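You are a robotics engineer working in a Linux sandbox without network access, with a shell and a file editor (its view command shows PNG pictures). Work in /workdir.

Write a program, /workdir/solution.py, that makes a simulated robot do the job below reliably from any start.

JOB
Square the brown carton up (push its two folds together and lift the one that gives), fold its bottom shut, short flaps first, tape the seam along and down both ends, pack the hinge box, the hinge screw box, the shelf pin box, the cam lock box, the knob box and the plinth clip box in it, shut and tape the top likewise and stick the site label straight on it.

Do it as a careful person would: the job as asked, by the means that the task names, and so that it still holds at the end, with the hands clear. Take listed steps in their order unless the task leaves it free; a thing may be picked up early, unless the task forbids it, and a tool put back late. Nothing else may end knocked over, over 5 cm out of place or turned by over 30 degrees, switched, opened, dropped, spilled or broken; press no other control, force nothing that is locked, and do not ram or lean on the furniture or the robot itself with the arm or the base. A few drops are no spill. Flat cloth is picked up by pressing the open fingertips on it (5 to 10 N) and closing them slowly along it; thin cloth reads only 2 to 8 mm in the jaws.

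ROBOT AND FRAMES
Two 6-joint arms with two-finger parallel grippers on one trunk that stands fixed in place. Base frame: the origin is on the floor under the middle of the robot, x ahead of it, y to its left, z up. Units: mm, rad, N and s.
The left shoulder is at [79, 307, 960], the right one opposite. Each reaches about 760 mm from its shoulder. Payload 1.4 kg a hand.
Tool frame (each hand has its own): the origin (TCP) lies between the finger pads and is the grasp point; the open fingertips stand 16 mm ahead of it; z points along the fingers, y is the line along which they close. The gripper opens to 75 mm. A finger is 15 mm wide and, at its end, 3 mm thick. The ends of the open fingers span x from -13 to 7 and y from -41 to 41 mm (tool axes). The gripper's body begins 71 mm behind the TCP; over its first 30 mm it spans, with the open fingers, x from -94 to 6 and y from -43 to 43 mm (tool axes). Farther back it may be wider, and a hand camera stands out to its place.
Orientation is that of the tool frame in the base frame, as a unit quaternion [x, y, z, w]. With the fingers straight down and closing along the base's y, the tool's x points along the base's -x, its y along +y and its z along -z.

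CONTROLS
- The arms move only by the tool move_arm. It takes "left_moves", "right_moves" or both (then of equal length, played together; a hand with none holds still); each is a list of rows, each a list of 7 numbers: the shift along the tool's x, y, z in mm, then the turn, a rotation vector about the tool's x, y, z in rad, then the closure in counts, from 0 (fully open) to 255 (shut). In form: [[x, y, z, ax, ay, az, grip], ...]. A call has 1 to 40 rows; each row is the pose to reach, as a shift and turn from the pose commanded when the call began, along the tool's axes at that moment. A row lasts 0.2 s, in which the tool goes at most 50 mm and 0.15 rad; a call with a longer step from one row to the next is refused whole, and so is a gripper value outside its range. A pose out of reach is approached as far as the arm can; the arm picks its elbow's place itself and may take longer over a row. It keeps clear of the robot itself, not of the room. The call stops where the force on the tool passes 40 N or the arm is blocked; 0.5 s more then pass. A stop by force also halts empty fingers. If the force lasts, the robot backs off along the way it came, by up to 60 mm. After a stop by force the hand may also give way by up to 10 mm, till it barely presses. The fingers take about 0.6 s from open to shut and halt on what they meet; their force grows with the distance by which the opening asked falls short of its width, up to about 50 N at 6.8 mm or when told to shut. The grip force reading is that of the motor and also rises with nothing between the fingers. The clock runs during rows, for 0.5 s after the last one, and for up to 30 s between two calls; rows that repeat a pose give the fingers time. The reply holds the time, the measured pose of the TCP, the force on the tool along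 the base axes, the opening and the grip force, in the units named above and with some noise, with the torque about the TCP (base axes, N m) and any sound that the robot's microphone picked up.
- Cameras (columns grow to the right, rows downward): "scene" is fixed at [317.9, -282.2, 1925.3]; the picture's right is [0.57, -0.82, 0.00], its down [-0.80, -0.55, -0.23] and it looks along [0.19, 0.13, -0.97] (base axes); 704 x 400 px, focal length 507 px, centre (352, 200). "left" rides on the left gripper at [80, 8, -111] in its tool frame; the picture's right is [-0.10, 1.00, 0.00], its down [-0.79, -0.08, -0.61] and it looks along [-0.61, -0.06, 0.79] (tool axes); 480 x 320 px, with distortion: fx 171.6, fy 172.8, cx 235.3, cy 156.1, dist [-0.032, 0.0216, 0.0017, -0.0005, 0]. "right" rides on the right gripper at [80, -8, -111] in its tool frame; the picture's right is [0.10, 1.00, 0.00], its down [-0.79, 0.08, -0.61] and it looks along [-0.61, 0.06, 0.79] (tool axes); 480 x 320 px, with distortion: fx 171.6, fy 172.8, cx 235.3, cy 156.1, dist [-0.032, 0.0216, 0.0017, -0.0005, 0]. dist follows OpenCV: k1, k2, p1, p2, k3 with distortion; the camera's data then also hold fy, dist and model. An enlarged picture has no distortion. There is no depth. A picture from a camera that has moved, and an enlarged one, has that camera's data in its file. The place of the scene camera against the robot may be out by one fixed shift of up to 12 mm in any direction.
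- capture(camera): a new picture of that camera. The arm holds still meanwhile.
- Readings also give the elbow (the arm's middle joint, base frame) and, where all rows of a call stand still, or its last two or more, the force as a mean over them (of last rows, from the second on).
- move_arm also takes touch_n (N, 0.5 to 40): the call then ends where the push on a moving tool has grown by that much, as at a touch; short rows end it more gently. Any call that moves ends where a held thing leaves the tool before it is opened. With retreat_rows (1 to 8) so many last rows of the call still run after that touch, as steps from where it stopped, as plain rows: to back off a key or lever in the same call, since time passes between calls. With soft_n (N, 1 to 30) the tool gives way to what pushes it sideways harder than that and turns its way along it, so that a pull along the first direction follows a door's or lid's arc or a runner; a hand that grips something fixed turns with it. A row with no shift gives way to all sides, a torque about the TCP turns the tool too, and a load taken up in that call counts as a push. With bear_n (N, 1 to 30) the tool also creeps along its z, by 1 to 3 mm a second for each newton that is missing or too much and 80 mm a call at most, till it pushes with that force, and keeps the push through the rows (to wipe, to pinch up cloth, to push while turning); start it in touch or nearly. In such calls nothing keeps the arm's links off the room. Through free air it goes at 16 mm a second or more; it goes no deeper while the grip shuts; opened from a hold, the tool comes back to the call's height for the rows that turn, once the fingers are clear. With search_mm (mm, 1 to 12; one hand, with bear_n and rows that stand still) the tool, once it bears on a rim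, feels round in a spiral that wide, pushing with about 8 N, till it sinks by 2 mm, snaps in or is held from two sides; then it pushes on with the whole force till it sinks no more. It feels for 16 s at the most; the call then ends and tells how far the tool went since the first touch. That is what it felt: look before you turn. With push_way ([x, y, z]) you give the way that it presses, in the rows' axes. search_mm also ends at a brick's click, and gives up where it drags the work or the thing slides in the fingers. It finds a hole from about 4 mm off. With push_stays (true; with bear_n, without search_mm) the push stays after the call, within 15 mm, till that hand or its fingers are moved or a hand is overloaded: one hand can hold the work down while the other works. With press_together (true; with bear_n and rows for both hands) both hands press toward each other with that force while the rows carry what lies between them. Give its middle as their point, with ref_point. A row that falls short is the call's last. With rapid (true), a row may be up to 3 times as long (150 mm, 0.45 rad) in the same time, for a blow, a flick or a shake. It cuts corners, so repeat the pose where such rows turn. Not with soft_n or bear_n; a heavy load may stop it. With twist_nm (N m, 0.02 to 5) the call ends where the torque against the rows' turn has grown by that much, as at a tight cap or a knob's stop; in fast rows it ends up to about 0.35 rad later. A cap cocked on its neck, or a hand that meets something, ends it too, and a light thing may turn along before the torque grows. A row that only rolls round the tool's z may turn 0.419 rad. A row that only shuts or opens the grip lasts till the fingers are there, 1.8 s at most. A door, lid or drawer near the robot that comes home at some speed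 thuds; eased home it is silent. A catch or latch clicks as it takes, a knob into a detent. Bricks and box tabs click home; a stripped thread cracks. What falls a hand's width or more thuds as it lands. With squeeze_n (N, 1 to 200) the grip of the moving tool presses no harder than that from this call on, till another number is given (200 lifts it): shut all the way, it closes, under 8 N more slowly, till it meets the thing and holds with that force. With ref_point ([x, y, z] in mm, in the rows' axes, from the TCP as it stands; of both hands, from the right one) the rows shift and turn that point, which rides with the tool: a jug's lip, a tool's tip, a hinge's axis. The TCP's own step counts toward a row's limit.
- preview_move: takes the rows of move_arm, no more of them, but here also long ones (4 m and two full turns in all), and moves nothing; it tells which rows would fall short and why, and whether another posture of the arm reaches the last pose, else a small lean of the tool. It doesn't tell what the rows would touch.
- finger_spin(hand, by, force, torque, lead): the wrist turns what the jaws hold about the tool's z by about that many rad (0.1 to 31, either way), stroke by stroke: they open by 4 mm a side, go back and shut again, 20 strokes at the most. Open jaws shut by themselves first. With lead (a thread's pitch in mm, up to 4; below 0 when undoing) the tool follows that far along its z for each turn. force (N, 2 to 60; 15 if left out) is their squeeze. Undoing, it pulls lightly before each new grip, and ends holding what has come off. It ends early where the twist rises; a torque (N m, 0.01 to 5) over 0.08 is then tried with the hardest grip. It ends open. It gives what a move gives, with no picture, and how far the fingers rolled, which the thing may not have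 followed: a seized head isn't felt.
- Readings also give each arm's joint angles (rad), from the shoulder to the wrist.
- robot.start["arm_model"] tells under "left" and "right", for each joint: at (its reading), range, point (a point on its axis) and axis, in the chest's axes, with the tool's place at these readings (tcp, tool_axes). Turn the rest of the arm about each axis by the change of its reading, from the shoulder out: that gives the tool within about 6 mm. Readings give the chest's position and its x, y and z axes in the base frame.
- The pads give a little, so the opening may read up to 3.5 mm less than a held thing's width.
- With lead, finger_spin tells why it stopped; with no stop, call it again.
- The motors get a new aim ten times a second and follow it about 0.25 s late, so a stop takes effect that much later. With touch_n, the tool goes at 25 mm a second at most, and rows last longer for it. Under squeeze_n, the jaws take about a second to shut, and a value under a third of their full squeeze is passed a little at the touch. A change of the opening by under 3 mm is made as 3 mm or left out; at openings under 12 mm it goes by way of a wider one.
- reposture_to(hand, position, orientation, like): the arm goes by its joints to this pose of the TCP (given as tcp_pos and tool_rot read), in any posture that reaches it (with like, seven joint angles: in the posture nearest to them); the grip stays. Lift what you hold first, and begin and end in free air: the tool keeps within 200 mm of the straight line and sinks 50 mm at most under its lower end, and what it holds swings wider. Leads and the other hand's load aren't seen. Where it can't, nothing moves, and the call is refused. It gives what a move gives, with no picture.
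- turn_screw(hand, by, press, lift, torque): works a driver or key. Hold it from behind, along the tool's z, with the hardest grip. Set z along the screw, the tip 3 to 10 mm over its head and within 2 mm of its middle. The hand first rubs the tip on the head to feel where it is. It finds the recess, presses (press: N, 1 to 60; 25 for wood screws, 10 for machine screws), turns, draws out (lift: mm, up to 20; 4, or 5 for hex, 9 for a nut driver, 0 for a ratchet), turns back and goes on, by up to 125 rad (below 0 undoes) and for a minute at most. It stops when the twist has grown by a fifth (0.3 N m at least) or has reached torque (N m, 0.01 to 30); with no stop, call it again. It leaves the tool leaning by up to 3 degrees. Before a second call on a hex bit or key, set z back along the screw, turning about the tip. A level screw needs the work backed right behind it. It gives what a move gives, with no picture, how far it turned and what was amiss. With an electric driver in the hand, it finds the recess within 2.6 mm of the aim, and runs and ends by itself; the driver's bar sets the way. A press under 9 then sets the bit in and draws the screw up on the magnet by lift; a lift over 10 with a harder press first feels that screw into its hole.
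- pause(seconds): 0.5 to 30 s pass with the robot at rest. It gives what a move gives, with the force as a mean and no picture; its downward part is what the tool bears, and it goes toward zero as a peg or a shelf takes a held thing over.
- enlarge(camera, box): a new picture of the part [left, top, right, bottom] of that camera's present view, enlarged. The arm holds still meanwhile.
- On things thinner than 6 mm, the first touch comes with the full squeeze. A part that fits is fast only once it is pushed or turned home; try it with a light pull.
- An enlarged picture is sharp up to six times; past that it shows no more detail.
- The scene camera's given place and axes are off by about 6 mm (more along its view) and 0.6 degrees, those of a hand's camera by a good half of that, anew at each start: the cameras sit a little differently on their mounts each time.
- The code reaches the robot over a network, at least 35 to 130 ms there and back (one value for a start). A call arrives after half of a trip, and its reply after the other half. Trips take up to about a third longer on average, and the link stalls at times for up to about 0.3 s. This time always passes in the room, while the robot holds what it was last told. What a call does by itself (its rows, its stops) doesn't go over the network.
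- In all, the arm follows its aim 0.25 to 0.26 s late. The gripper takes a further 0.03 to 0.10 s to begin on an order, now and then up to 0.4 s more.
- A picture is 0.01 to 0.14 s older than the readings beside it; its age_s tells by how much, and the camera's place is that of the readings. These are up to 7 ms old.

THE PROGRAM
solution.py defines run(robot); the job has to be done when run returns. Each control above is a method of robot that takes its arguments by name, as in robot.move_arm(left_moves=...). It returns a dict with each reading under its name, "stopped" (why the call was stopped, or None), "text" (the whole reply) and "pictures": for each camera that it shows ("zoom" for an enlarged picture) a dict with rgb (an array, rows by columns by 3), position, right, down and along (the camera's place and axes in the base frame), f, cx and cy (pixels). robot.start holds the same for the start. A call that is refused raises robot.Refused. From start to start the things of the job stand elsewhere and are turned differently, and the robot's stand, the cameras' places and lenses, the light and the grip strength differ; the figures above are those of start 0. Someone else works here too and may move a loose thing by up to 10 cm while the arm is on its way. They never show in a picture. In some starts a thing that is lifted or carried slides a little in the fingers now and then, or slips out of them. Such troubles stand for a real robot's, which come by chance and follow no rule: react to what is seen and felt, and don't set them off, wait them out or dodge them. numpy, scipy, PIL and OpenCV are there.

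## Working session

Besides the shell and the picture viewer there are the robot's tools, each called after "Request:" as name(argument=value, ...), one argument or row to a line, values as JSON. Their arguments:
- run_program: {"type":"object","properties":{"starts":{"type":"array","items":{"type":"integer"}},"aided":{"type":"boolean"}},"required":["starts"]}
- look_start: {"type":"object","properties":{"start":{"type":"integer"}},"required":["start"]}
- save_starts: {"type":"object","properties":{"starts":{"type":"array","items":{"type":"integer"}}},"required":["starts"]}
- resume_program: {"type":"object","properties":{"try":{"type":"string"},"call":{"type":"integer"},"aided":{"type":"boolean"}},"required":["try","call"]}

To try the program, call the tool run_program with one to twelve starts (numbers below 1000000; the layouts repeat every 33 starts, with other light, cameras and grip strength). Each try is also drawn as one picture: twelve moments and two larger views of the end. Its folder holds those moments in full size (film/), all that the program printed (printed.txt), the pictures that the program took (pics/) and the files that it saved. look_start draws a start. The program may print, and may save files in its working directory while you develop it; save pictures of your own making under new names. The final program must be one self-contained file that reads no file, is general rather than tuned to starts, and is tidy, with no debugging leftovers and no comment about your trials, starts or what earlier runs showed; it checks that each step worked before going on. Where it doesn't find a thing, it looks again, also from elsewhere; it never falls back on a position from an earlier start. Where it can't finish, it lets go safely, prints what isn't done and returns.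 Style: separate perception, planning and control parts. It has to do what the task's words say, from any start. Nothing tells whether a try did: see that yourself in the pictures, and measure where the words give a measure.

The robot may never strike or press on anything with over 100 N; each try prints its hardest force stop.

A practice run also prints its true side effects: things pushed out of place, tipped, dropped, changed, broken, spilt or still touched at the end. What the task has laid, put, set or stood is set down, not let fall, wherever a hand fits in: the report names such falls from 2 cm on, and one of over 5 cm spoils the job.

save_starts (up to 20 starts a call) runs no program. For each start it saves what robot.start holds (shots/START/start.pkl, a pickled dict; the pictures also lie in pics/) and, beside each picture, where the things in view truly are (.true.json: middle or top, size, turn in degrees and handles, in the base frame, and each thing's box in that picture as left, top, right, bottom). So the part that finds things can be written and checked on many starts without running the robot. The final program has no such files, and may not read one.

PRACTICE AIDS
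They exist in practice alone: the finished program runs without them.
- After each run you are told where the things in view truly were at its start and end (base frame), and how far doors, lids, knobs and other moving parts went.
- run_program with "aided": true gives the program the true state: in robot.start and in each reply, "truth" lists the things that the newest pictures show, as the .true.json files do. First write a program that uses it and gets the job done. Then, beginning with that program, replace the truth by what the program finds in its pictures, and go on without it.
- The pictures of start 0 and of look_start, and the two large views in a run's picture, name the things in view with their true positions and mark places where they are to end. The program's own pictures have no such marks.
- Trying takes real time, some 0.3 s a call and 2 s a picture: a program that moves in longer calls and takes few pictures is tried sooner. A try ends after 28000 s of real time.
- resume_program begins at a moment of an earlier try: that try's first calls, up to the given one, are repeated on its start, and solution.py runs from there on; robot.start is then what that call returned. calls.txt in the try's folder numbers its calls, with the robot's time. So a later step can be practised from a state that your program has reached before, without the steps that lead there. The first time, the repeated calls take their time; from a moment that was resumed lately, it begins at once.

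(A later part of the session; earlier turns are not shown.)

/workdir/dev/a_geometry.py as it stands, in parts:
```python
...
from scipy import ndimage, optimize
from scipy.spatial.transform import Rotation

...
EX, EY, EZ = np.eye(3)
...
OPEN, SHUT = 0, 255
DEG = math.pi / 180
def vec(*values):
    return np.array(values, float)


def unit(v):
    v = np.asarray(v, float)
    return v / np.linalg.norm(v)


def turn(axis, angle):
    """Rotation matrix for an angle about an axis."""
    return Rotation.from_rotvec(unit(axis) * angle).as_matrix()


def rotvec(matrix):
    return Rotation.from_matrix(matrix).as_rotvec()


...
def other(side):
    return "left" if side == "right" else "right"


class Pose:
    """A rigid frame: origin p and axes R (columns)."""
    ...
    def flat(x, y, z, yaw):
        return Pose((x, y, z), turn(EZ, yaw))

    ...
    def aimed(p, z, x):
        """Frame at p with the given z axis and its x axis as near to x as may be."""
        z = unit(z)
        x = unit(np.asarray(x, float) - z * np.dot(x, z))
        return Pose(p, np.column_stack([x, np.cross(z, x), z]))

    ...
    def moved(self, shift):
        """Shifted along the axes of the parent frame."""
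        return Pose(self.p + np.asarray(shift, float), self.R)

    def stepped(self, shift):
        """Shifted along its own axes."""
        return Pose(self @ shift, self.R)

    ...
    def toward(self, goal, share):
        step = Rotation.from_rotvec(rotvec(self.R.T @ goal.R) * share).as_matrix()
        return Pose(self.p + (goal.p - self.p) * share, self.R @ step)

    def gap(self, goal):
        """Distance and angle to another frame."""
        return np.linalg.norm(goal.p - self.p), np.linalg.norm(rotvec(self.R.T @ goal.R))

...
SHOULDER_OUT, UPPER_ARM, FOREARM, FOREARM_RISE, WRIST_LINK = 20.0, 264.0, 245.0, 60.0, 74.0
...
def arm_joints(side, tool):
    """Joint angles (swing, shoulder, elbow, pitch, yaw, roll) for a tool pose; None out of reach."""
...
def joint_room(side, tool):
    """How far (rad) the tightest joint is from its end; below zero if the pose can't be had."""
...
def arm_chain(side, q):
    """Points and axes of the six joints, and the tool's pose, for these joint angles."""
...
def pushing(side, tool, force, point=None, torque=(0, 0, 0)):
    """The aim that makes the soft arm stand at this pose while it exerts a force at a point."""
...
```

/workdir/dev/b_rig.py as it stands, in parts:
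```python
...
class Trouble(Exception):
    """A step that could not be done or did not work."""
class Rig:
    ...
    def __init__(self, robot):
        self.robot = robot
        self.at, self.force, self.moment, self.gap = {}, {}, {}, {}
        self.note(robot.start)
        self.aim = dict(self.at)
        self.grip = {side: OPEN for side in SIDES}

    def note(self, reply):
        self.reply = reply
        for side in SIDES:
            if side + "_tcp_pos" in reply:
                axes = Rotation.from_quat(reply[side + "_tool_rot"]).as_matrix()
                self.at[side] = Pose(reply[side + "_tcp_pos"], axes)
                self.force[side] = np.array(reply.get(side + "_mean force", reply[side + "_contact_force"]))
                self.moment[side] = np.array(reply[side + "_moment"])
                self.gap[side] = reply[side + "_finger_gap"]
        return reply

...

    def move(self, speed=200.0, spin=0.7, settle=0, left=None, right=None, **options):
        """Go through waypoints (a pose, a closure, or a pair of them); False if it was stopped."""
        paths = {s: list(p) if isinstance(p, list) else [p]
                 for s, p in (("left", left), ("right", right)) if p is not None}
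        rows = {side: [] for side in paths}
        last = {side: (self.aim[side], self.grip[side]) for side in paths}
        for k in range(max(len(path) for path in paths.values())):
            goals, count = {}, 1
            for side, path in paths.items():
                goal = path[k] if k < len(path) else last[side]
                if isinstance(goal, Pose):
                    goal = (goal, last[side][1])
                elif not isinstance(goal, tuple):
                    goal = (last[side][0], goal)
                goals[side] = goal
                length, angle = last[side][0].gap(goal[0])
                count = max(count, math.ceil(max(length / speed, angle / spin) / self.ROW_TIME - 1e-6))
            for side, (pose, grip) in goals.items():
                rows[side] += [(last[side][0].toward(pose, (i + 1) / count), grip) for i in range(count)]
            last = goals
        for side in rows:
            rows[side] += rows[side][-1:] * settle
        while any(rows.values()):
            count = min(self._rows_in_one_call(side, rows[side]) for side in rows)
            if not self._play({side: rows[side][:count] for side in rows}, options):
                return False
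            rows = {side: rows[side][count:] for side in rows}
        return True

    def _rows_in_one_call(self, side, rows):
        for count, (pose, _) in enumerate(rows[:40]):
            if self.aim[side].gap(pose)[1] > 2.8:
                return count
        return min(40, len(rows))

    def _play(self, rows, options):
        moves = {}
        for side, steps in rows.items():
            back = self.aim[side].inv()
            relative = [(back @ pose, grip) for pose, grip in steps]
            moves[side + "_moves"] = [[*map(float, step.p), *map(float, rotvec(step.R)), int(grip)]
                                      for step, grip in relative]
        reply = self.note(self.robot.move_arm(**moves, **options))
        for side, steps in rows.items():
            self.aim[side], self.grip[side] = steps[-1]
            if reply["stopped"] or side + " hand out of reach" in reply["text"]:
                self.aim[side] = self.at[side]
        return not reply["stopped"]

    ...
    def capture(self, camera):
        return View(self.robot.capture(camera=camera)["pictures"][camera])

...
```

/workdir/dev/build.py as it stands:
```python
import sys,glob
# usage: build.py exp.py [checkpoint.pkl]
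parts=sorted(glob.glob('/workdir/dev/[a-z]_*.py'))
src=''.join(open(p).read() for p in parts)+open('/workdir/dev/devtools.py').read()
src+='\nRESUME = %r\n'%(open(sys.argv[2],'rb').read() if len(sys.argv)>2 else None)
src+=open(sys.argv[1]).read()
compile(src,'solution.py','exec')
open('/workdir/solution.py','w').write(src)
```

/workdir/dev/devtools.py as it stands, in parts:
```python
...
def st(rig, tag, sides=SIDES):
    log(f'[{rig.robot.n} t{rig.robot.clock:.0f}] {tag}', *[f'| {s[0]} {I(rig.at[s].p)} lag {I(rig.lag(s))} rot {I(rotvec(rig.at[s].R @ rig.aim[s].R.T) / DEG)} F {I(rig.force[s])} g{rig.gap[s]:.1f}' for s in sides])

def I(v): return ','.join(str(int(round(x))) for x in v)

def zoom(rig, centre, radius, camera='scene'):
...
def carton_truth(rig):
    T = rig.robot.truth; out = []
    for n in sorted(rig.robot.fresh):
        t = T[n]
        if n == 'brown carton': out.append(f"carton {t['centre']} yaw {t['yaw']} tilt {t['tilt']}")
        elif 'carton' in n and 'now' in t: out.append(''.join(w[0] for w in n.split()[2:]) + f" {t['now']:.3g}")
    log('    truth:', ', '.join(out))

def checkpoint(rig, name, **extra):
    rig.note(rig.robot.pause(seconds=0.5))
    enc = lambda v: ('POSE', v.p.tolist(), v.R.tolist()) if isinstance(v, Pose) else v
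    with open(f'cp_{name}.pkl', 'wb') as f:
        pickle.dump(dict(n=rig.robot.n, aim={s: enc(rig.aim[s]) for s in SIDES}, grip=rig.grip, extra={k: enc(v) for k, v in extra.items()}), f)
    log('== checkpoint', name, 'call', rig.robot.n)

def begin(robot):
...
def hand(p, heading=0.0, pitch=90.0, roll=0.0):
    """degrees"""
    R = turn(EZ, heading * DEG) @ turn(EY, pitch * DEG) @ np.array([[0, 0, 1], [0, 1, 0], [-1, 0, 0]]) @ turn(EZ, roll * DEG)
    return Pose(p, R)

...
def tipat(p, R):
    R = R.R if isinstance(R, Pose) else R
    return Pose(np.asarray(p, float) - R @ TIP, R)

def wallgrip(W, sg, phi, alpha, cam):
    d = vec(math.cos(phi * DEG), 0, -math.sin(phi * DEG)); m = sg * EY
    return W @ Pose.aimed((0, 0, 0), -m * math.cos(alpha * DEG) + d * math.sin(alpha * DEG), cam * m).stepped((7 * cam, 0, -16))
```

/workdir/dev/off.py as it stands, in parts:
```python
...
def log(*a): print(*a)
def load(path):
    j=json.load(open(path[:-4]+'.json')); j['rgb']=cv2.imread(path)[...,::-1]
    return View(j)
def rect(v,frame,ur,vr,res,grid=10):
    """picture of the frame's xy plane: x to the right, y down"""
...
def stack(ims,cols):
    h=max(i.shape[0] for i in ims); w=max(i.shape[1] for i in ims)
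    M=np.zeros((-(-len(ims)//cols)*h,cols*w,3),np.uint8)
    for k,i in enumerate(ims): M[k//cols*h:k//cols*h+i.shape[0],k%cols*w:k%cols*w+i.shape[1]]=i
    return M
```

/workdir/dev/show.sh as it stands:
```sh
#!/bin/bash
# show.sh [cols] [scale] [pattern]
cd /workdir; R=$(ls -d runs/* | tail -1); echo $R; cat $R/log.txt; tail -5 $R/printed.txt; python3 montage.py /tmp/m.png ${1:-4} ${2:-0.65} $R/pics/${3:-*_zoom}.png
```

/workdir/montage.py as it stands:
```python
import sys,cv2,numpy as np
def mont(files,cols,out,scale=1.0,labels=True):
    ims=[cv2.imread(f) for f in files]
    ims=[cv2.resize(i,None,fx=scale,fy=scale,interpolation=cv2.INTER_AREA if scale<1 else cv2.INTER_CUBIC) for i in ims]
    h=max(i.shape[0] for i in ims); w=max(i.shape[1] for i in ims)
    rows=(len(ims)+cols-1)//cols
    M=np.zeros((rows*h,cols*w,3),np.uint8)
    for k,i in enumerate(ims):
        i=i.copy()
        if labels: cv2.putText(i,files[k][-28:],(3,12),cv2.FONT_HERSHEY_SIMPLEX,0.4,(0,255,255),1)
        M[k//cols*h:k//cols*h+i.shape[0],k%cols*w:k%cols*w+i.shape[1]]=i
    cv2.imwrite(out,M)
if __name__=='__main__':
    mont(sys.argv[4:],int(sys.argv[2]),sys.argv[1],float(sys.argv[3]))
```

```bash
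cd /workdir && dev/show.sh 4 0.55
```

```text
runs/015_start7
   ?? out of reach  right 0 [ 400.9 -339.7  792.2] [ -35.4   94.   100.6 -158.3   80.7  173.2]
   !! 22 move_arm right hand out of reach, approached as far as the arm can: row 17 (row 17: joint 5 at its end (1 is at the shoulder); short by 2.0 mm and 0.122 rad)
   ?? out of reach  right 0 [ 401.1 -330.7  796.5] [ -34.    92.1  105.1 -154.9   79.8  167. ]
   ?? out of reach  right 0 [ 401.5 -303.6  809.3] [ -29.7   87.1  115.9 -147.2   76.6  153.3]
   !! 23 move_arm right hand out of reach, approached as far as the arm can: row 1 (row 1: joint 5 at its end (1 is at the shoulder); short by 23.0 mm and 0.052 rad)
[23 t39] near | l 412,31,982 lag 0,38,148 rot -1,5,5 F 1,0,2 g63.2 | r 402,-337,949 lag 0,0,0 rot 0,0,0 F 2,-3,-2 g63.6
    truth: carton [410.0, -119.0, 742.0] yaw -91.0 tilt 0, bbf 0, btf -0, bw 115, lbf 0, lw 64.7, rbf -0, rtf -0, rw 64.7
   ?? out of reach  right 0 [ 401.7 -294.5  813.6] [ -28.2   85.7  118.8 -145.3   75.3  150. ]
   ?? out of reach  right 0 [ 401.7 -294.5  813.6] [ -28.2   85.7  118.8 -145.3   75.3  150. ]
   !! 26 move_arm right hand out of reach, approached as far as the arm can: row 1 (row 1: joint 5 at its end (1 is at the shoulder); short by 5.0 mm and 0.017 rad)
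[26 t40] sq | l 411,30,982 lag 13,101,106 rot 9,11,15 F 1,1,0 g63.2 | r 402,-336,945 lag 0,0,0 rot 0,0,0 F 2,-3,-4 g63.6
    truth: carton [410.0, -119.0, 742.0] yaw -91.0 tilt 0, bbf 0, btf -0, bw 115, lbf 0, lw 64.7, rbf -0, rtf -0, rw 64.7
[28 t43] square | l 393,46,963 lag 4,99,109 rot 9,11,15 F 0,0,1 g63.2 | r 384,-272,845 lag 2,-1,10 rot 1,-2,0 F 1,-1,1 g64.0
    truth: carton [400.0, -50.0, 742.0] yaw -90.0 tilt 0, bbf 0, btf -0, bw 132, lw 48.5, rbf -0, rtf -0, rw 48.5
[30 t47] half | l 423,11,1030 lag 26,94,101 rot 9,11,15 F -4,0,-1 g63.2 | r 353,-300,930 lag -1,0,5 rot 1,-1,0 F 0,1,-1 g63.6
    truth: carton [399.0, -51.0, 742.0] yaw -90.0 tilt 0, bbf 0, btf -0, bw 124, lw 56.1, rbf -0, rtf -0, rw 56.1
[32 t50] up | l 413,-13,999 lag 27,96,99 rot 9,11,15 F -5,0,-1 g63.2 | r 353,-333,910 lag 0,-1,3 rot 1,-1,0 F -1,1,0 g63.6
    truth: carton [399.0, -51.0, 742.0] yaw -90.0 tilt 0, bbf 0, btf -0, bw 124, ltf 0, lw 56.1, rbf -0, rw 56.1
[34 t52] down | l 411,-12,985 lag 24,98,96 rot 9,11,15 F 5,0,1 g63.2 | r 353,-333,900 lag 0,-1,5 rot 1,-1,0 F 0,0,1 g63.6
    truth: carton [399.0, -51.0, 742.0] yaw -90.0 tilt 0, bbf 0, btf -0, bw 124, ltf 0, lw 56.1, rbf -0, rw 56.1
[36 t54] free | l 418,62,983 lag 2,103,110 rot 9,11,15 F 1,0,0 g63.2 | r 344,-394,883 lag 1,2,4 rot 1,-1,0 F -2,1,1 g63.6
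    truth: carton [399.0, -51.0, 742.0] yaw -90.0 tilt 0, bw 124, lbf 1, ltf 0, lw 56.1, rbf -0, rw 56.1
   !! 38 move_arm right hand out of reach, approached as far as the arm can: row 1 (row 1: joint 4 at its end (1 is at the shoulder); short by 16.0 mm and 0.0 rad)
[38 t54] away | l 414,70,1007 lag 28,51,33 rot 9,11,15 F -8,-1,-2 g63.2 | r 340,-401,892 lag 0,0,0 rot 0,0,0 F 4,-4,-2 g63.6
    truth: carton [399.0, -51.0, 742.0] yaw -90.0 tilt 0, bw 124, lbf 1, ltf 0, lw 56.1, rbf -0, rw 56.1
== checkpoint stand call 40
```

View /tmp/m.png

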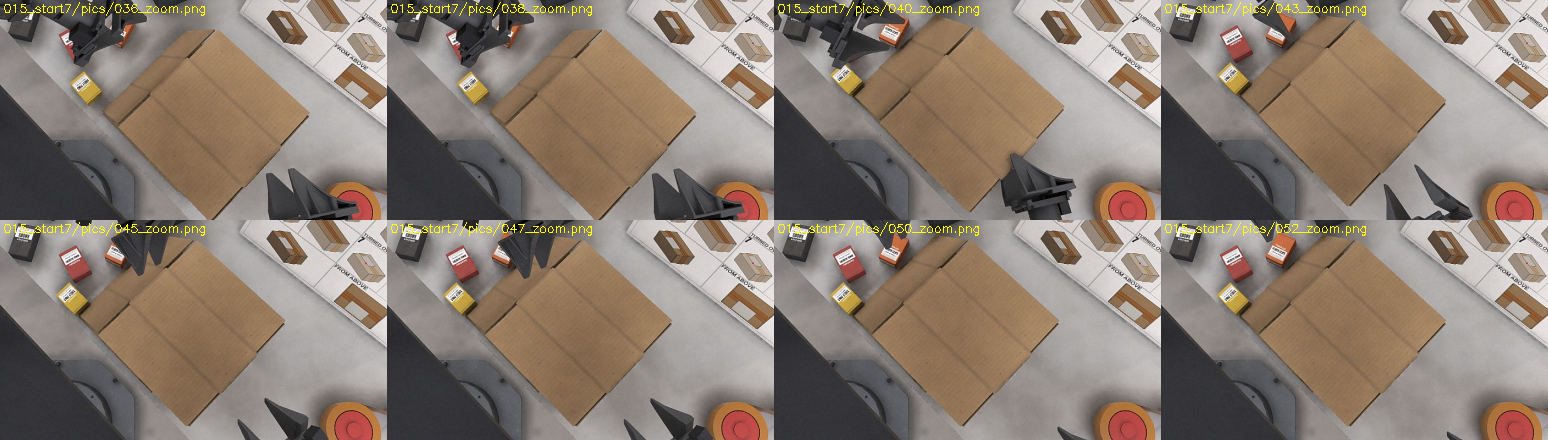

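```bash
cd /workdir/dev && grep -n "^\[" ../runs/005_start10/log.txt | cut -c1-60 | head -8; cat > t.py <<'E'
exec(open('off.py').read())
L=[l for l in open('../runs/005_start10/log.txt') if l.startswith('[') and '[[' in l]
ims=[]
for l,n,fr in zip((L[0],L[2]),('006','013'),(Pose.aimed((-44,0,0),EX,EZ),Pose.aimed((0,0,0),EY,EZ))):
    i=l.index(']')+1; P=Pose(eval(l[:i]),eval(l[i:]))
    ims.append(rect(load(f'../runs/005_start10/pics/{n}_zoom.png'),P@fr,(-300,40),(-160,130),0.55,25))
cv2.imwrite('/tmp/m.png',stack(ims,2))
E
python3 t.py
```

```text
1:[3 t6] pose | r at [ 585.9 -247.7 1020.5] lag [-1.6  0.6  
2:[585.9, -247.7, 1020.5] [[0.2649946302355204, -0.000245760
3:[7 t8] pose | r at [ 586.8 -248.2 1018.7] lag [-0.7  0.1  
4:[586.8, -248.2, 1018.7] [[0.26503003509921486, -0.00107874
7:[10 t11] pose | r at [ 588.2 -248.8 1021.6] lag [ 0.7 -0.5
8:[588.2, -248.8, 1021.6] [[0.014394928025359965, 0.25695871
9:[16 t17] gun | r at [ 484.5 -554.1  884.2] lag [  4.5   5.
10:[19 t19] gun | r at [ 526.3 -631.4  859. ] lag [  6.3   8
```

View /tmp/m.png

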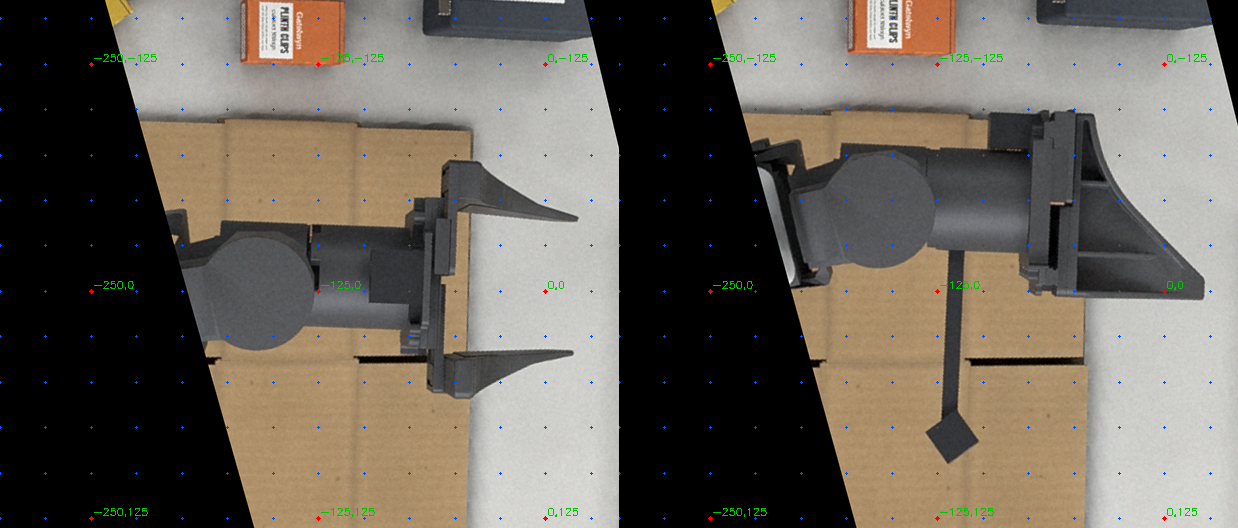

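View /workdir/runs/015_start7/film.png

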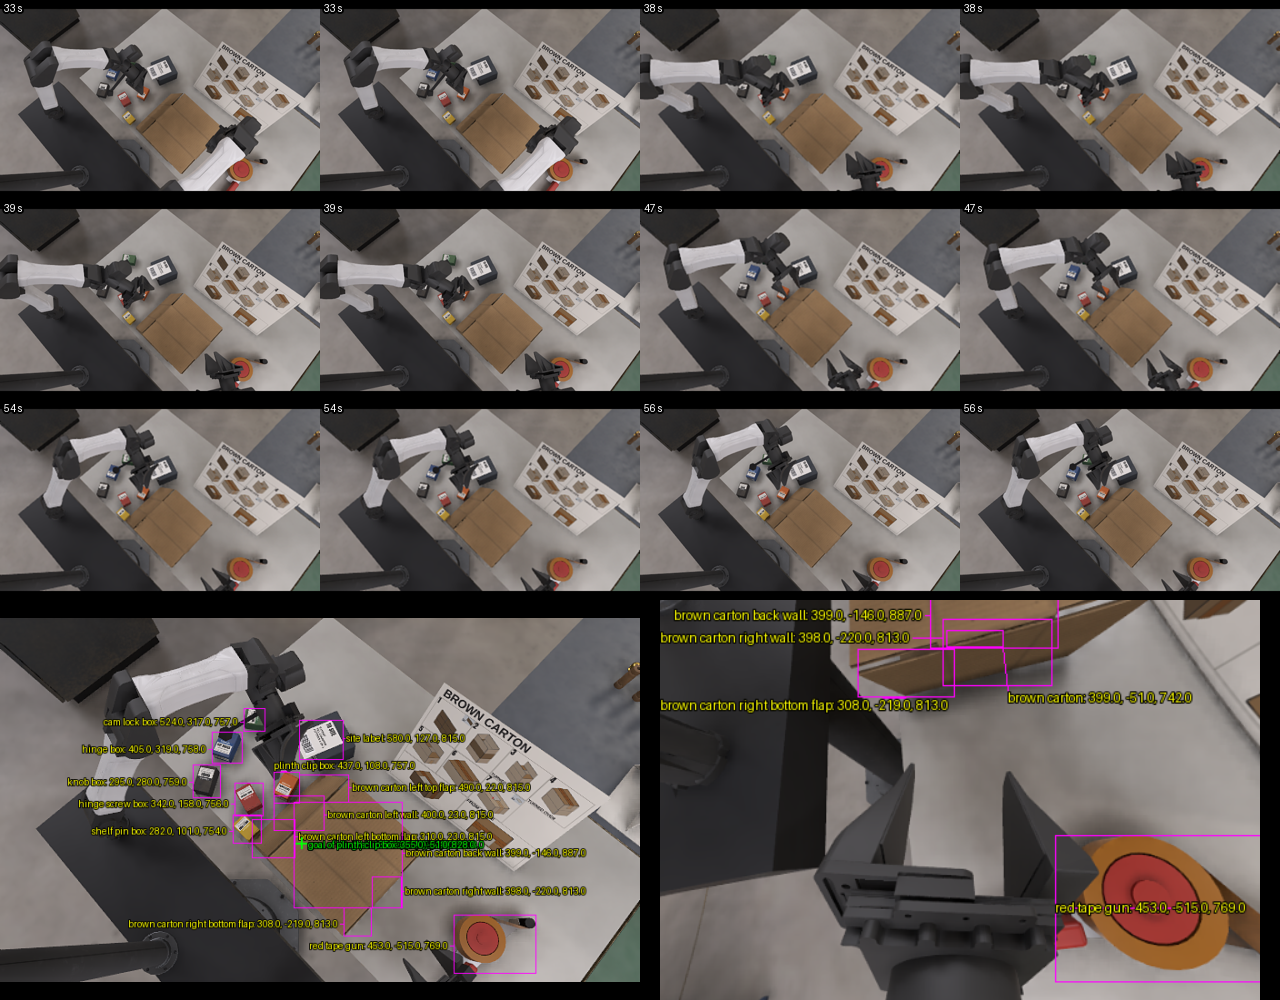

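```bash
cd /workdir/dev && python3 - <<'E'
s=open('a_geometry.py').read()
s=s.replace('''    return Rotation.from_rotvec(unit(axis) * angle).as_matrix()
''','''    return spun(unit(axis) * angle)


def spun(vector):
    """Rotation matrix for a rotation vector."""
    return cv2.Rodrigues(np.asarray(vector, float))[0]
''')
s=s.replace("step = Rotation.from_rotvec(rotvec(self.R.T @ goal.R) * share).as_matrix()","step = spun(rotvec(self.R.T @ goal.R) * share)")
open('a_geometry.py','w').write(s)
E
git -C /workdir status >/dev/null 2>&1 || (cd /workdir/dev && git init -q . 2>/dev/null; echo git $?)
mv b_rig.py m_rig.py
cat > j_space.py <<'E'


# ======================================================================================
# Planning: room for the arms, and ways through it
# ======================================================================================

class Block:
    """An obstacle in the shape of a box."""

    def __init__(self, pose, size):
        self.pose, self.half = pose, np.asarray(size, float) / 2

    def distance(self, points):
        beyond = np.abs((points - self.pose.p) @ self.pose.R) - self.half
        return np.linalg.norm(np.maximum(beyond, 0), axis=-1) + np.minimum(beyond.max(-1), 0)


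FINGER_BALLS = np.array([(4, 13, 3), (-4, 13, 3), (3, -3, 4), (-22, -3, 4), (0, -22, 7), (-38, -22, 7),
                         (-4, -46, 12), (-35, -48, 14), (-60, -48, 13), (-84, -52, 11)], float)
HAND_BALLS = np.array([(-44, 0, -90, 32), (-44, 0, -125, 32), (-12, 24, -74, 19), (-12, -24, -74, 19),
                       (-77, 24, -74, 19), (-77, -24, -74, 19), (-80, 0, -88, 16),
                       (10, 0, -112, 12), (45, 0, -112, 12), (80, 0, -112, 21)], float)


def hand_balls(gap):
    """Balls (x, y, z, radius) that cover a hand, in its tool frame; the fingertips come first."""
    x, z, radius = np.repeat(FINGER_BALLS, 2, axis=0).T
    y = (gap / 2 + radius) * np.tile([1, -1], len(FINGER_BALLS))
    return np.vstack([np.column_stack([x, y, z, radius]), HAND_BALLS])


def placed(pose, balls):
    return np.column_stack([pose @ balls[:, :3], balls[:, 3]])


def arm_balls(side, q, hand):
    """Balls that cover an arm and what its hand is made of or holds, in the base frame."""
    points, axes, tool = arm_chain(side, q)
    _, shoulder, elbow, knuckle, wrist, _ = points
    crook = elbow + turn(axes[2], -math.atan2(FOREARM, FOREARM_RISE)) @ unit(knuckle - elbow) * FOREARM_RISE
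    balls = [(*wrist, 40), (*(wrist + axes[4] * 65), 42), (*knuckle, 45), (*elbow, 50)]
    balls += [(*(crook + (knuckle - crook) * share), 38) for share in (0.15, 0.35, 0.55, 0.78)]
    balls += [(*(shoulder + (elbow - shoulder) * share), 42) for share in (0.4, 0.7)]
    return np.vstack([placed(tool, hand), balls])


def clearance(balls, blocks, others=None):
    """The least distance from these balls to the blocks and to the other balls."""
    least = min([(block.distance(balls[:, :3]) - balls[:, 3]).min() for block in blocks], default=1e3)
    if others is not None:
        apart = np.linalg.norm(balls[:, None, :3] - others[None, :, :3], axis=-1)
        least = min(least, (apart - balls[:, None, 3] - others[None, :, 3]).min())
    return least


def plan_way(side, start, goal, hand, blocks, others, margin=22.0):
    """Tool poses along a free way by the joints; near its ends it may be as tight as they are."""
    ends = [arm_joints(side, start), arm_joints(side, goal)]
    if ends[0] is None or ends[1] is None:
        return None
    end_balls = [arm_balls(side, q, hand) for q in ends]
    end_room = [clearance(balls, blocks, others) for balls in end_balls]

    def steps(a, b):
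        return np.linspace(a, b, 2 + int(np.abs((b - a) * vec(1, 1, 0.9, 0.6, 0.5, 0.4)).max() / 0.04))[1:]

    def free(q):
        balls = arm_balls(side, q, hand)
        wanted = min([margin] + [room - 2 + 0.1 * np.abs(balls - near).max()
                                 for room, near in zip(end_room, end_balls)])
        return clearance(balls, blocks, others) >= wanted

    def open_between(a, b):
        line = steps(a, b)
        return all(free(line[k]) for k in sorted(range(len(line)), key=lambda k: k % 4))

    def candidates():
        for rise in (60, 130, 220):
            for pose in (start, goal):
                yield pose.moved(EZ * rise)
                yield pose.stepped((0, 0, -0.6 * rise)).moved(EZ * 0.5 * rise)
        chance = np.random.default_rng(0)
        for _ in range(500):
            pose = start.toward(goal, np.clip(chance.uniform(-0.3, 1.3), 0, 1))
            spread = chance.uniform(0.2, 1)
            shift = (chance.normal(0, 110, 3) + EZ * chance.uniform(0, 300)) * spread
            yield Pose(pose.p + shift, spun(chance.normal(0, 0.5 * spread, 3)) @ pose.R)

    def search():
        if open_between(*ends):
            return ends
        trees = [[[ends[0]]], [[ends[1]]]]
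        for pose in candidates():
            if joint_room(side, pose) < 0.03 or not free(arm_joints(side, pose)):
                continue
            q, joined = arm_joints(side, pose), []
            for tree in trees:
                nearest = sorted(tree[1:], key=lambda branch: np.abs(branch[-1] - q).max())[:3]
                branch = next((b for b in tree[:1] + nearest if open_between(b[-1], q)), None)
                if branch is not None:
                    tree.append(branch + [q])
                    joined.append(branch)
            if len(joined) == 2:
                return joined[0] + [q] + joined[1][::-1]
        return None

    corners = search()
    if corners is None:
        return None
    return [arm_chain(side, q)[2] for a, b in zip(corners, corners[1:]) for q in steps(a, b)]
E
python3 - <<'E'
s=open('/workdir/dev/m_rig.py').read()
i=s.index('    def move(self'); j=s.index('    def _rows_in_one_call')
s=s[:i]+'''    def move(self, speed=200.0, spin=0.7, settle=0, left=None, right=None, **options):
        """Go through waypoints (a pose, a closure, or a pair of them); False if it was stopped."""
        paths = {side: self._waypoints(side, path)
                 for side, path in (("left", left), ("right", right)) if path is not None}
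        rows = self._rows(paths, speed, spin)
        for side in rows:
            rows[side] += rows[side][-1:] * settle
            allowed = min(-0.03, joint_room(side, self.aim[side]) - 0.01)
            if any(joint_room(side, pose) < allowed for pose, _ in rows[side]):
                raise Trouble(f"the {side} hand cannot reach that far")
        while any(rows.values()):
            count = min(self._rows_in_one_call(side, rows[side]) for side in rows)
            if not self._play({side: rows[side][:count] for side in rows}, options):
                return False
            rows = {side: rows[side][count:] for side in rows}
        return True

    def _waypoints(self, side, path):
        points = [(self.aim[side], self.grip[side])]
        for goal in path if isinstance(path, list) else [path]:
            if isinstance(goal, Pose):
                goal = (goal, points[-1][1])
            points.append(goal if isinstance(goal, tuple) else (points[-1][0], goal))
        return points

    def _rows(self, paths, speed, spin):
        """Cut the hands' paths into rows of equal time, keeping the hands in step."""
        count = max(map(len, paths.values()))
        paths = {side: path + path[-1:] * (count - len(path)) for side, path in paths.items()}
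        times = [0.0]
        for k in range(1, count):
            gaps = np.array([path[k - 1][0].gap(path[k][0]) for path in paths.values()])
            needed = (gaps / (speed, spin)).max() / self.ROW_TIME
            times.append(times[-1] + (needed if needed > 1e-6 else 1.0))
        rows = {side: [] for side in paths}
        for place in np.interp(np.linspace(0, times[-1], math.ceil(times[-1]) + 1)[1:], times, range(count)):
            k = max(1, math.ceil(place - 1e-9))
            for side, path in paths.items():
                rows[side].append((path[k - 1][0].toward(path[k][0], place - k + 1), path[k][1]))
        return rows

'''+s[j:]
s=s.replace('''        for side, steps in rows.items():
            self.aim[side], self.grip[side] = steps[-1]
            if reply["stopped"] or side + " hand out of reach" in reply["text"]:
                self.aim[side] = self.at[side]
        return not reply["stopped"]
''','''        halted = bool(reply["stopped"]) or "out of reach" in reply["text"]
        for side, steps in rows.items():
            self.aim[side] = self.at[side] if halted else steps[-1][0]
            self.grip[side] = steps[-1][1]
        return not halted

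    def shape(self, side):
        """Balls that cover a hand and its load, in the tool frame."""
        return np.vstack([hand_balls(self.gap[side]), self.load[side]])

    def balls(self, side):
        return arm_balls(side, arm_joints(side, self.at[side]), self.shape(side))

    def travel(self, side, goal, blocks, grip=None, speed=240.0):
        """Go through free air to a pose, round the blocks and the other arm."""
        shape = self.shape(side)
        if grip is not None:
            shape = np.vstack([shape, hand_balls(75 * (1 - grip / SHUT))])
        way = plan_way(side, self.aim[side], goal, shape, blocks, self.balls(other(side)))
        if way is None:
            raise Trouble(f"no free way for the {side} hand")
        grip = self.grip[side] if grip is None else grip
        if not self.move(speed, **{side: [(pose, grip) for pose in way]}):
            raise Trouble(f"the {side} hand was stopped on its way")
''')
s=s.replace('''        self.grip = {side: OPEN for side in SIDES}
''','''        self.grip = {side: OPEN for side in SIDES}
        self.load = {side: np.zeros((0, 4)) for side in SIDES}
''')
open('/workdir/dev/m_rig.py','w').write(s)
E
cat > dry.py <<'E'
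# dry.py: run /workdir/solution.py against an ideal robot (no physics)
import pickle,sys,os,numpy as np
os.chdir('/tmp'); G={}; exec(compile(open('/workdir/solution.py').read(),'/workdir/solution.py','exec'),G)
Pose,Rotation,SIDES=G['Pose'],G['Rotation'],G['SIDES']
class Fake:
    class Refused(Exception): pass
    def __init__(s):
        s.start=pickle.load(open(f'/workdir/shots/{sys.argv[1] if len(sys.argv)>1 else 7}/start.pkl','rb')); s.pics=s.start['pictures']; s.clock=0
        s.P={h:Pose(s.start[h+'_tcp_pos'],Rotation.from_quat(s.start[h+'_tool_rot']).as_matrix()) for h in SIDES}; s.g={h:0 for h in SIDES}
        if G['RESUME']:
            cp=pickle.loads(G['RESUME']); s.P={h:Pose(*cp['aim'][h][1:]) for h in SIDES}; s.g=dict(cp['grip'])
        s.start.update(s.r())
    def r(s):
        d=dict(stopped=None,text='clock',clock=s.clock)
        for h in SIDES: d.update({h+'_tcp_pos':s.P[h].p,h+'_tool_rot':Rotation.from_matrix(s.P[h].R).as_quat(),h+'_contact_force':[0,0,0],h+'_moment':[0,0,0],h+'_finger_gap':75*(1-s.g[h]/255)})
        return d
    def move_arm(s,**k):
        for h in SIDES:
            if h+'_moves' in k:
                r=k[h+'_moves'][-1]; s.P[h]=s.P[h]@Pose(r[:3],G['spun'](r[3:6])); s.g[h]=r[6]; n=len(k[h+'_moves'])
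        s.clock+=n*.2+.6; return s.r()
    def reposture_to(s,hand,position,orientation): s.P[hand]=Pose(position,Rotation.from_quat(orientation).as_matrix()); return s.r()
    def pause(s,seconds): return s.r()
    def capture(s,camera): return dict(pictures=s.pics,text='clock')
    def enlarge(s,camera,box): return dict(pictures={'zoom':s.pics[camera]},text='clock')
G['DRY']=True
G['log']=lambda *a: print(*a) if str(a[0]).strip().startswith(('??','plan')) else None
f=Fake(); G['run'](f); print('dry ok',round(f.clock),'s')
E
cat >> devtools.py <<'E'

DRY = False
def world7():
    B = [Block(Pose((550, -100, 690)), (700, 1200, 100)), Block(Pose((0, 0, 850)), (330, 800, 100)),
         Block(Pose.flat(604, 118, 777, -21 * DEG), (120, 118, 76)), Block(Pose((760, -140, 800)), (260, 420, 120))]
    B += [Block(Pose.flat(x, y, 758, a * DEG), (50, 76, 38)) for x, y, a in ((405, 319, -64), (342, 158, 165), (289, 64, 177), (524, 317, -144), (295, 280, 122), (437, 108, -72))]
    return B

def rate(side, poses, gap, blocks, skip=0):
    room = min(joint_room(side, P) for P in poses)
    if room < -0.3: return room / DEG, -99
    H = hand_balls(gap)[skip:]
    return room / DEG, min(clearance(arm_balls(side, arm_joints(side, P), H), blocks[k] if isinstance(blocks[0], list) else blocks) for k, P in enumerate(poses))
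E
cat > exp/e6.py <<'E'
import itertools
def run(robot):
    rig,X=begin(robot)
    B=world7()+[Block(Pose((440,-525,769)),(330,125,58))]
    C=Pose.flat(410,-119,740,-1*DEG); a=64.7*DEG; sk=math.pi/2-a
    K=C.stepped((0,-85*math.cos(a),4+85*math.sin(a))); K1=C.stepped((0,-40,89))
    def Kp(t,up=10): return Pose(C@(-20*t,-40-60*t,89*math.cos(t*math.pi/2)+136*math.sin(t*math.pi/2)+up),turn(EZ,-10*DEG*min(1,2*t))@turn(EY,t*math.pi/2))
    path=[(0,K1)]+[(t,Kp(t)) for t in (.25,.5,.75)]+[(1,Kp(1,0))]
    def pose(s,par,t,K,off=0):
        sg=1 if s=='left' else -1; W=K.stepped((0,(124+off)*sg,0))
        if s=='right': return wallgrip(W,sg,par[0],par[1],-1)
        phi,alpha,roll=par
        P=wallgrip(W,sg,phi,alpha,1); return tipat(W.p,P.R@turn(EZ,roll*DEG))
    par={}
    for s,opts in (('right',itertools.product(range(-10,50,5),(35,40,45))),('left',itertools.product(range(0,70,10),(30,45),range(-180,180,30)))):
        R=[(rate(s,[pose(s,o,t,k) for t,k in path],0 if s=='left' else 70,[B+[Block(k,(272,230,178))] for t,k in path],8),o) for o in opts]
        r,par[s]=max(R,key=lambda x:min(x[0][0],x[0][1]*.7)+.01*x[0][0]); log('plan',s,I(r),par[s])
    def G(s,t,K,off=0,f=0):
        sg=1 if s=='left' else -1
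        return pushing(s,pose(s,par[s],t,K,off),-sg*f*K.R[:,1],K@(0,124*sg,0))
    def both(L,**k): return rig.move(**{s:[G(s,*x) for x in L] for s in SIDES},**k)
    def look(tag): st(rig,tag); zoom(rig,K.p+vec(0,-40,40),220); carton_truth(rig)
    BB=B+[Block(K,(272,320,170))]
    rig.travel('left',G('left',0,K,45),BB,SHUT); rig.travel('right',G('right',0,K,45),BB,17)
    both([(0,K,14),(0,K,0,12)],speed=50,settle=2); look('sq')
    both([(0,K1,0,12)],speed=50,spin=.3,settle=2); look('square')
    both([(t,Kp(t),0,12) for t in np.linspace(0,.5,6)],speed=100,spin=.5,settle=2); look('half')
    both([(t,Kp(t),0,12) for t in np.linspace(.5,1,6)],speed=100,spin=.5,settle=2); look('up')
    both([(1,Kp(1,-2),0,12)],speed=40,settle=2); look('down')
    both([(1,Kp(1,-2),0,0),(1,Kp(1,-2),40)],speed=80); look('free')
    BB=B+[Block(Kp(1,0),(272,280,170))]
    rig.travel('left',hand((330,200,1000),0,70),BB); rig.travel('right',hand((330,-520,1000),-30,70),BB); look('away')
    checkpoint(rig,'stand')
E
python3 build.py exp/e6.py ../runs/012_start7/cp_sq.pkl && time python3 dry.py
```

```text
git 127
plan right 9,17 (15, 45)
plan left 20,32 (40, 30, -150)
dry ok 25 s
real	0m1.644s
user	0m1.671s
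sys	0m0.098s
```

Request:
resume_program(
  try="012_start7",
  call=21,
  aided=true,
)

```text
start 7: the program ran to its end; ended at 61 s after 19 calls; force stops 0; side effects: none; picture: runs/016_start7/film.png
truly, at the start (base frame, mm): brown carton middle [411.0, -120.0, 742.0], turned -90.0 degrees; hinge box middle [405.0, 319.0, 758.0], turned -64.0 degrees; brown carton inside top [366.0, -120.0, 828.0], turned -90.0 degrees; hinge screw box middle [342.0, 158.0, 756.0], turned 165.0 degrees; shelf pin box middle [289.0, 64.0, 754.0], turned 177.0 degrees; cam lock box middle [524.0, 317.0, 757.0], turned -144.0 degrees; knob box middle [295.0, 280.0, 759.0], turned 122.0 degrees; plinth clip box middle [437.0, 108.0, 757.0], turned -72.0 degrees; site label middle [580.0, 127.0, 815.0], turned -111.0 degrees; brown carton left bottom flap middle [321.0, -84.0, 749.0], turned to 0.0 degrees (shut 90.0, open 0.0); brown carton front bottom flap middle [317.0, -119.0, 742.0], turned to 0.0 degrees (shut 90.0, open 0.0); brown carton left wall middle [411.0, -85.0, 749.0], turned to 2.0 degrees (shut 90.0, open 0.0); brown carton back bottom flap middle [316.0, -289.0, 752.0], turned to 0.0 degrees (shut 90.0, open 0.0); brown carton left top flap middle [501.0, -86.0, 749.0], turned to 0.0 degrees (shut 90.0, open 0.0); brown carton front top flap middle [505.0, -121.0, 742.0], turned to 0.0 degrees (shut 90.0, open 0.0); brown carton back wall middle [410.0, -290.0, 752.0], turned to 178.0 degrees (shut 90.0, open 0.0)
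truly, at the end (base frame, mm): hinge box middle [405.0, 319.0, 758.0], turned -64.0 degrees; brown carton inside top [329.0, -100.0, 828.0], turned -104.0 degrees; hinge screw box middle [342.0, 158.0, 756.0], turned 165.0 degrees; shelf pin box middle [289.0, 66.0, 754.0], turned 175.0 degrees; cam lock box middle [524.0, 317.0, 757.0], turned -144.0 degrees; knob box middle [295.0, 280.0, 759.0], turned 122.0 degrees; plinth clip box middle [437.0, 108.0, 757.0], turned -72.0 degrees; site label middle [580.0, 127.0, 815.0], turned -111.0 degrees; red tape gun middle [453.0, -515.0, 769.0], turned 1.0 degrees; brown carton right top flap middle [416.0, -309.0, 802.0], turned to -0.0 degrees (shut 90.0, open 0.0); brown carton right wall middle [329.0, -287.0, 802.0], turned to 44.9 degrees (shut 90.0, open 0.0); brown carton left bottom flap middle [300.0, -31.0, 804.0], turned to 1.2 degrees (shut 90.0, open 0.0); brown carton back top flap middle [435.0, -250.0, 865.0], turned to 0.1 degrees (shut 90.0, open 0.0); brown carton back wall middle [344.0, -228.0, 866.0], turned to 135.1 degrees (shut 90.0, open 0.0); brown carton left wall middle [387.0, -52.0, 805.0], turned to 44.9 degrees (shut 90.0, open 0.0); brown carton right bottom flap middle [242.0, -266.0, 802.0], turned to -0.0 degrees (shut 90.0, open 0.0)
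truly, parts that move: brown carton left bottom flap turns from 90 (shut) to 0 (open) degrees: 0 at the start, 0 to 1.2 on the way, 1.2 at the end; brown carton front bottom flap turns from 90 (shut) to 0 (open) degrees: 0 at the start, 0 to 0.1 on the way, 0.1 at the end; brown carton left wall turns from 90 (shut) to 0 (open) degrees: 2 at the start, 2 to 65.5 on the way, 44.9 at the end; brown carton back bottom flap turns from 90 (shut) to 0 (open) degrees: 0 at the start, 0 to 0 on the way, 0 at the end; brown carton left top flap turns from 90 (shut) to 0 (open) degrees: 0 at the start, 0 to 0 on the way, 0 at the end; brown carton front top flap turns from 90 (shut) to 0 (open) degrees: 0 at the start, 0 to 0 on the way, 0 at the end; brown carton back wall turns from 90 (shut) to 0 (open) degrees: 178 at the start, 114.5 to 178 on the way, 135.1 at the end; brown carton right wall turns from 90 (shut) to 0 (open) degrees: 64.7 at the start, 43.8 to 65.5 on the way, 44.9 at the end
```

```bash
cd /workdir && dev/show.sh 4 0.55
```

```text
runs/016_start7
plan right 9,17 (15, 45)
plan left 20,32 (40, 30, -150)
[24 t42] sq | l 387,-39,841 lag 1,4,-4 rot 1,0,1 F 0,2,1 g0.0 | r 382,-270,825 lag 4,-4,-1 rot -1,0,-1 F 0,-2,0 g70.2
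    truth: bw 135, fbf 0.1, lbf 0, ltf 0, lw 45.4, rbf -0, rtf -0, rw 45.4
[27 t44] square | l 385,-43,847 lag 0,3,-6 rot 1,1,0 F 1,0,-3 g0.0 | r 379,-271,831 lag 1,-1,-4 rot 0,1,-1 F 1,1,-4 g70.2
    truth: bw 136, fbf 0.1, lbf 0, ltf 0, lw 43.8, rbf -0, rtf -0, rw 43.8
[29 t47] half | l 399,-79,938 lag 0,1,5 rot -1,0,0 F -4,2,2 g0.0 | r 361,-299,924 lag 0,-1,-3 rot -1,0,0 F 0,1,-1 g70.2
    truth: bbf 0, btf -0, bw 114, ltf 0, lw 65.5, rbf -0, rtf -0, rw 65.5
[31 t50] up | l 399,-109,909 lag 1,1,4 rot -1,0,0 F -5,2,1 g0.0 | r 368,-330,912 lag 0,0,3 rot 0,0,0 F -3,3,0 g70.2
    truth: bbf 0, btf 0.1, bw 128, lbf 1.2, ltf 0, lw 52, rtf -0, rw 52
[33 t52] down | l 400,-111,900 lag 1,0,6 rot -1,0,0 F -1,1,1 g0.0 | r 367,-330,900 lag 0,0,3 rot 0,0,0 F 0,1,1 g70.2
    truth: bbf 0, btf 0.1, bw 131, lbf 1.2, ltf 0, lw 48.6, rtf -0, rw 48.6
[35 t53] free | l 423,-45,885 lag -1,0,3 rot 0,0,0 F 1,-1,0 g0.0 | r 358,-397,882 lag -1,0,2 rot 0,0,0 F -2,1,0 g70.2
    truth: btf 0.1, bw 135, ftf 0, lbf 1.2, ltf 0, lw 44.9, rtf -0, rw 44.9
[38 t60] away | l 331,198,1001 lag 1,-2,1 rot 0,0,0 F 0,-1,0 g0.0 | r 329,-520,998 lag -1,0,-2 rot 0,0,0 F 4,-1,1 g70.2
    truth: btf 0.1, bw 135, lbf 1.2, lw 44.9, rbf -0, rtf -0, rw 44.9
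== checkpoint stand call 40
```

View /tmp/m.png

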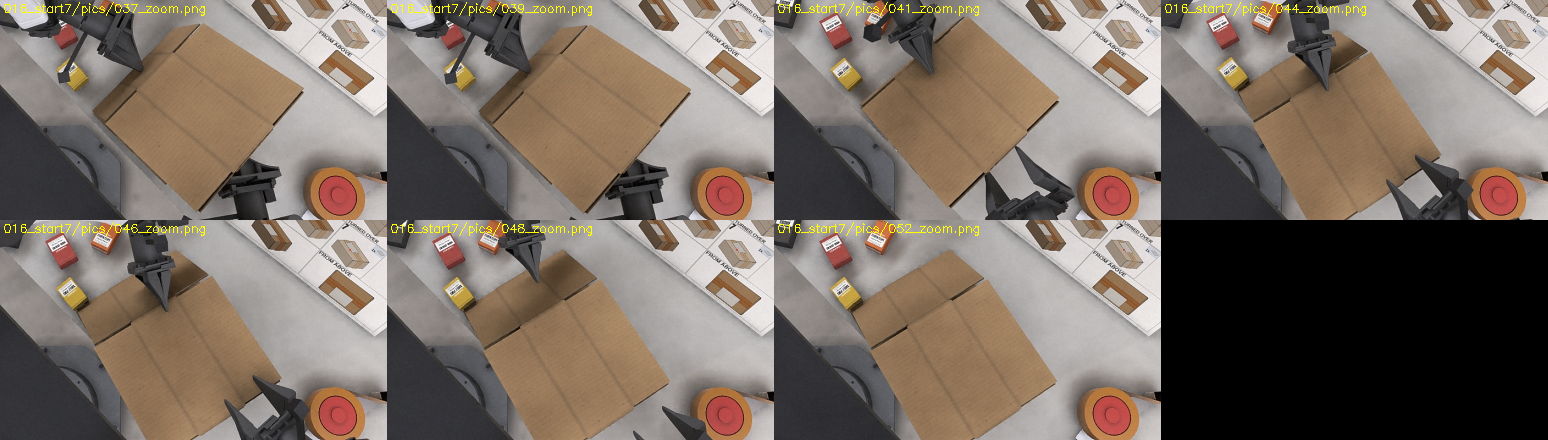

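```bash
cd /workdir && ls runs/016_start7/film; cat runs/016_start7/calls.txt | cut -c1-100 | head -8; python3 - <<'E'
import cv2,glob,numpy as np
fs=sorted(glob.glob('runs/016_start7/film/*.png'))
print(cv2.imread(fs[0]).shape)
ims=[cv2.resize(cv2.imread(f)[120:400,230:600],None,fx=1.1,fy=1.1) for f in fs[:4]]
cv2.imwrite('/tmp/m.png',np.hstack(ims))
E
```

```text
00_33s.png
01_33s.png
02_40s.png
03_40s.png
04_43s.png
05_43s.png
06_50s.png
07_50s.png
08_57s.png
09_57s.png
10_61s.png
11_61s.png
1 0.8 s reposture_to
2 1.7 s reposture_to
3 5.1 s move_arm
4 6.9 s move_arm
5 10.3 s move_arm
6 11.4 s pause
7 15.6 s move_arm
8 18.0 s move_arm
(400, 640, 3)
```

View /tmp/m.png

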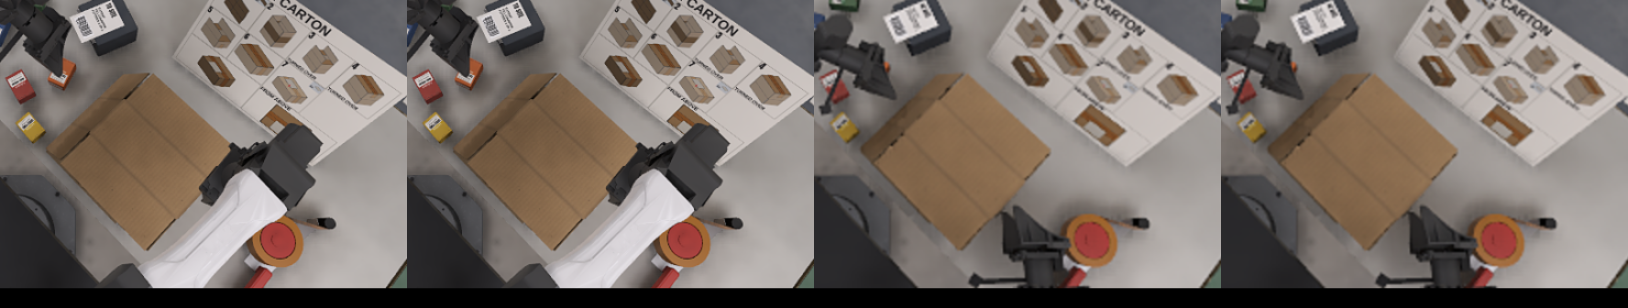

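```bash
cd /workdir/dev && python3 - <<'E'
s=open('exp/e6.py').read()
i=s.index("    both([(0,K,14)")
s=s[:i]+'''    K1=C.stepped((0,-15,80))
    rig.move(left=G('left',0,K1),speed=60)
    for off in (45,30,15,0,-15,-35):
        rig.move(right=G('right',0,K1,off),speed=30,settle=1); look(off); rig.capture('right')
'''
open('exp/e6b.py','w').write(s)
E
python3 build.py exp/e6b.py ../runs/012_start7/cp_sq.pkl && python3 dry.py
```

```text
plan right 9,17 (15, 45)
plan left 20,32 (40, 30, -150)
dry ok 15 s
```

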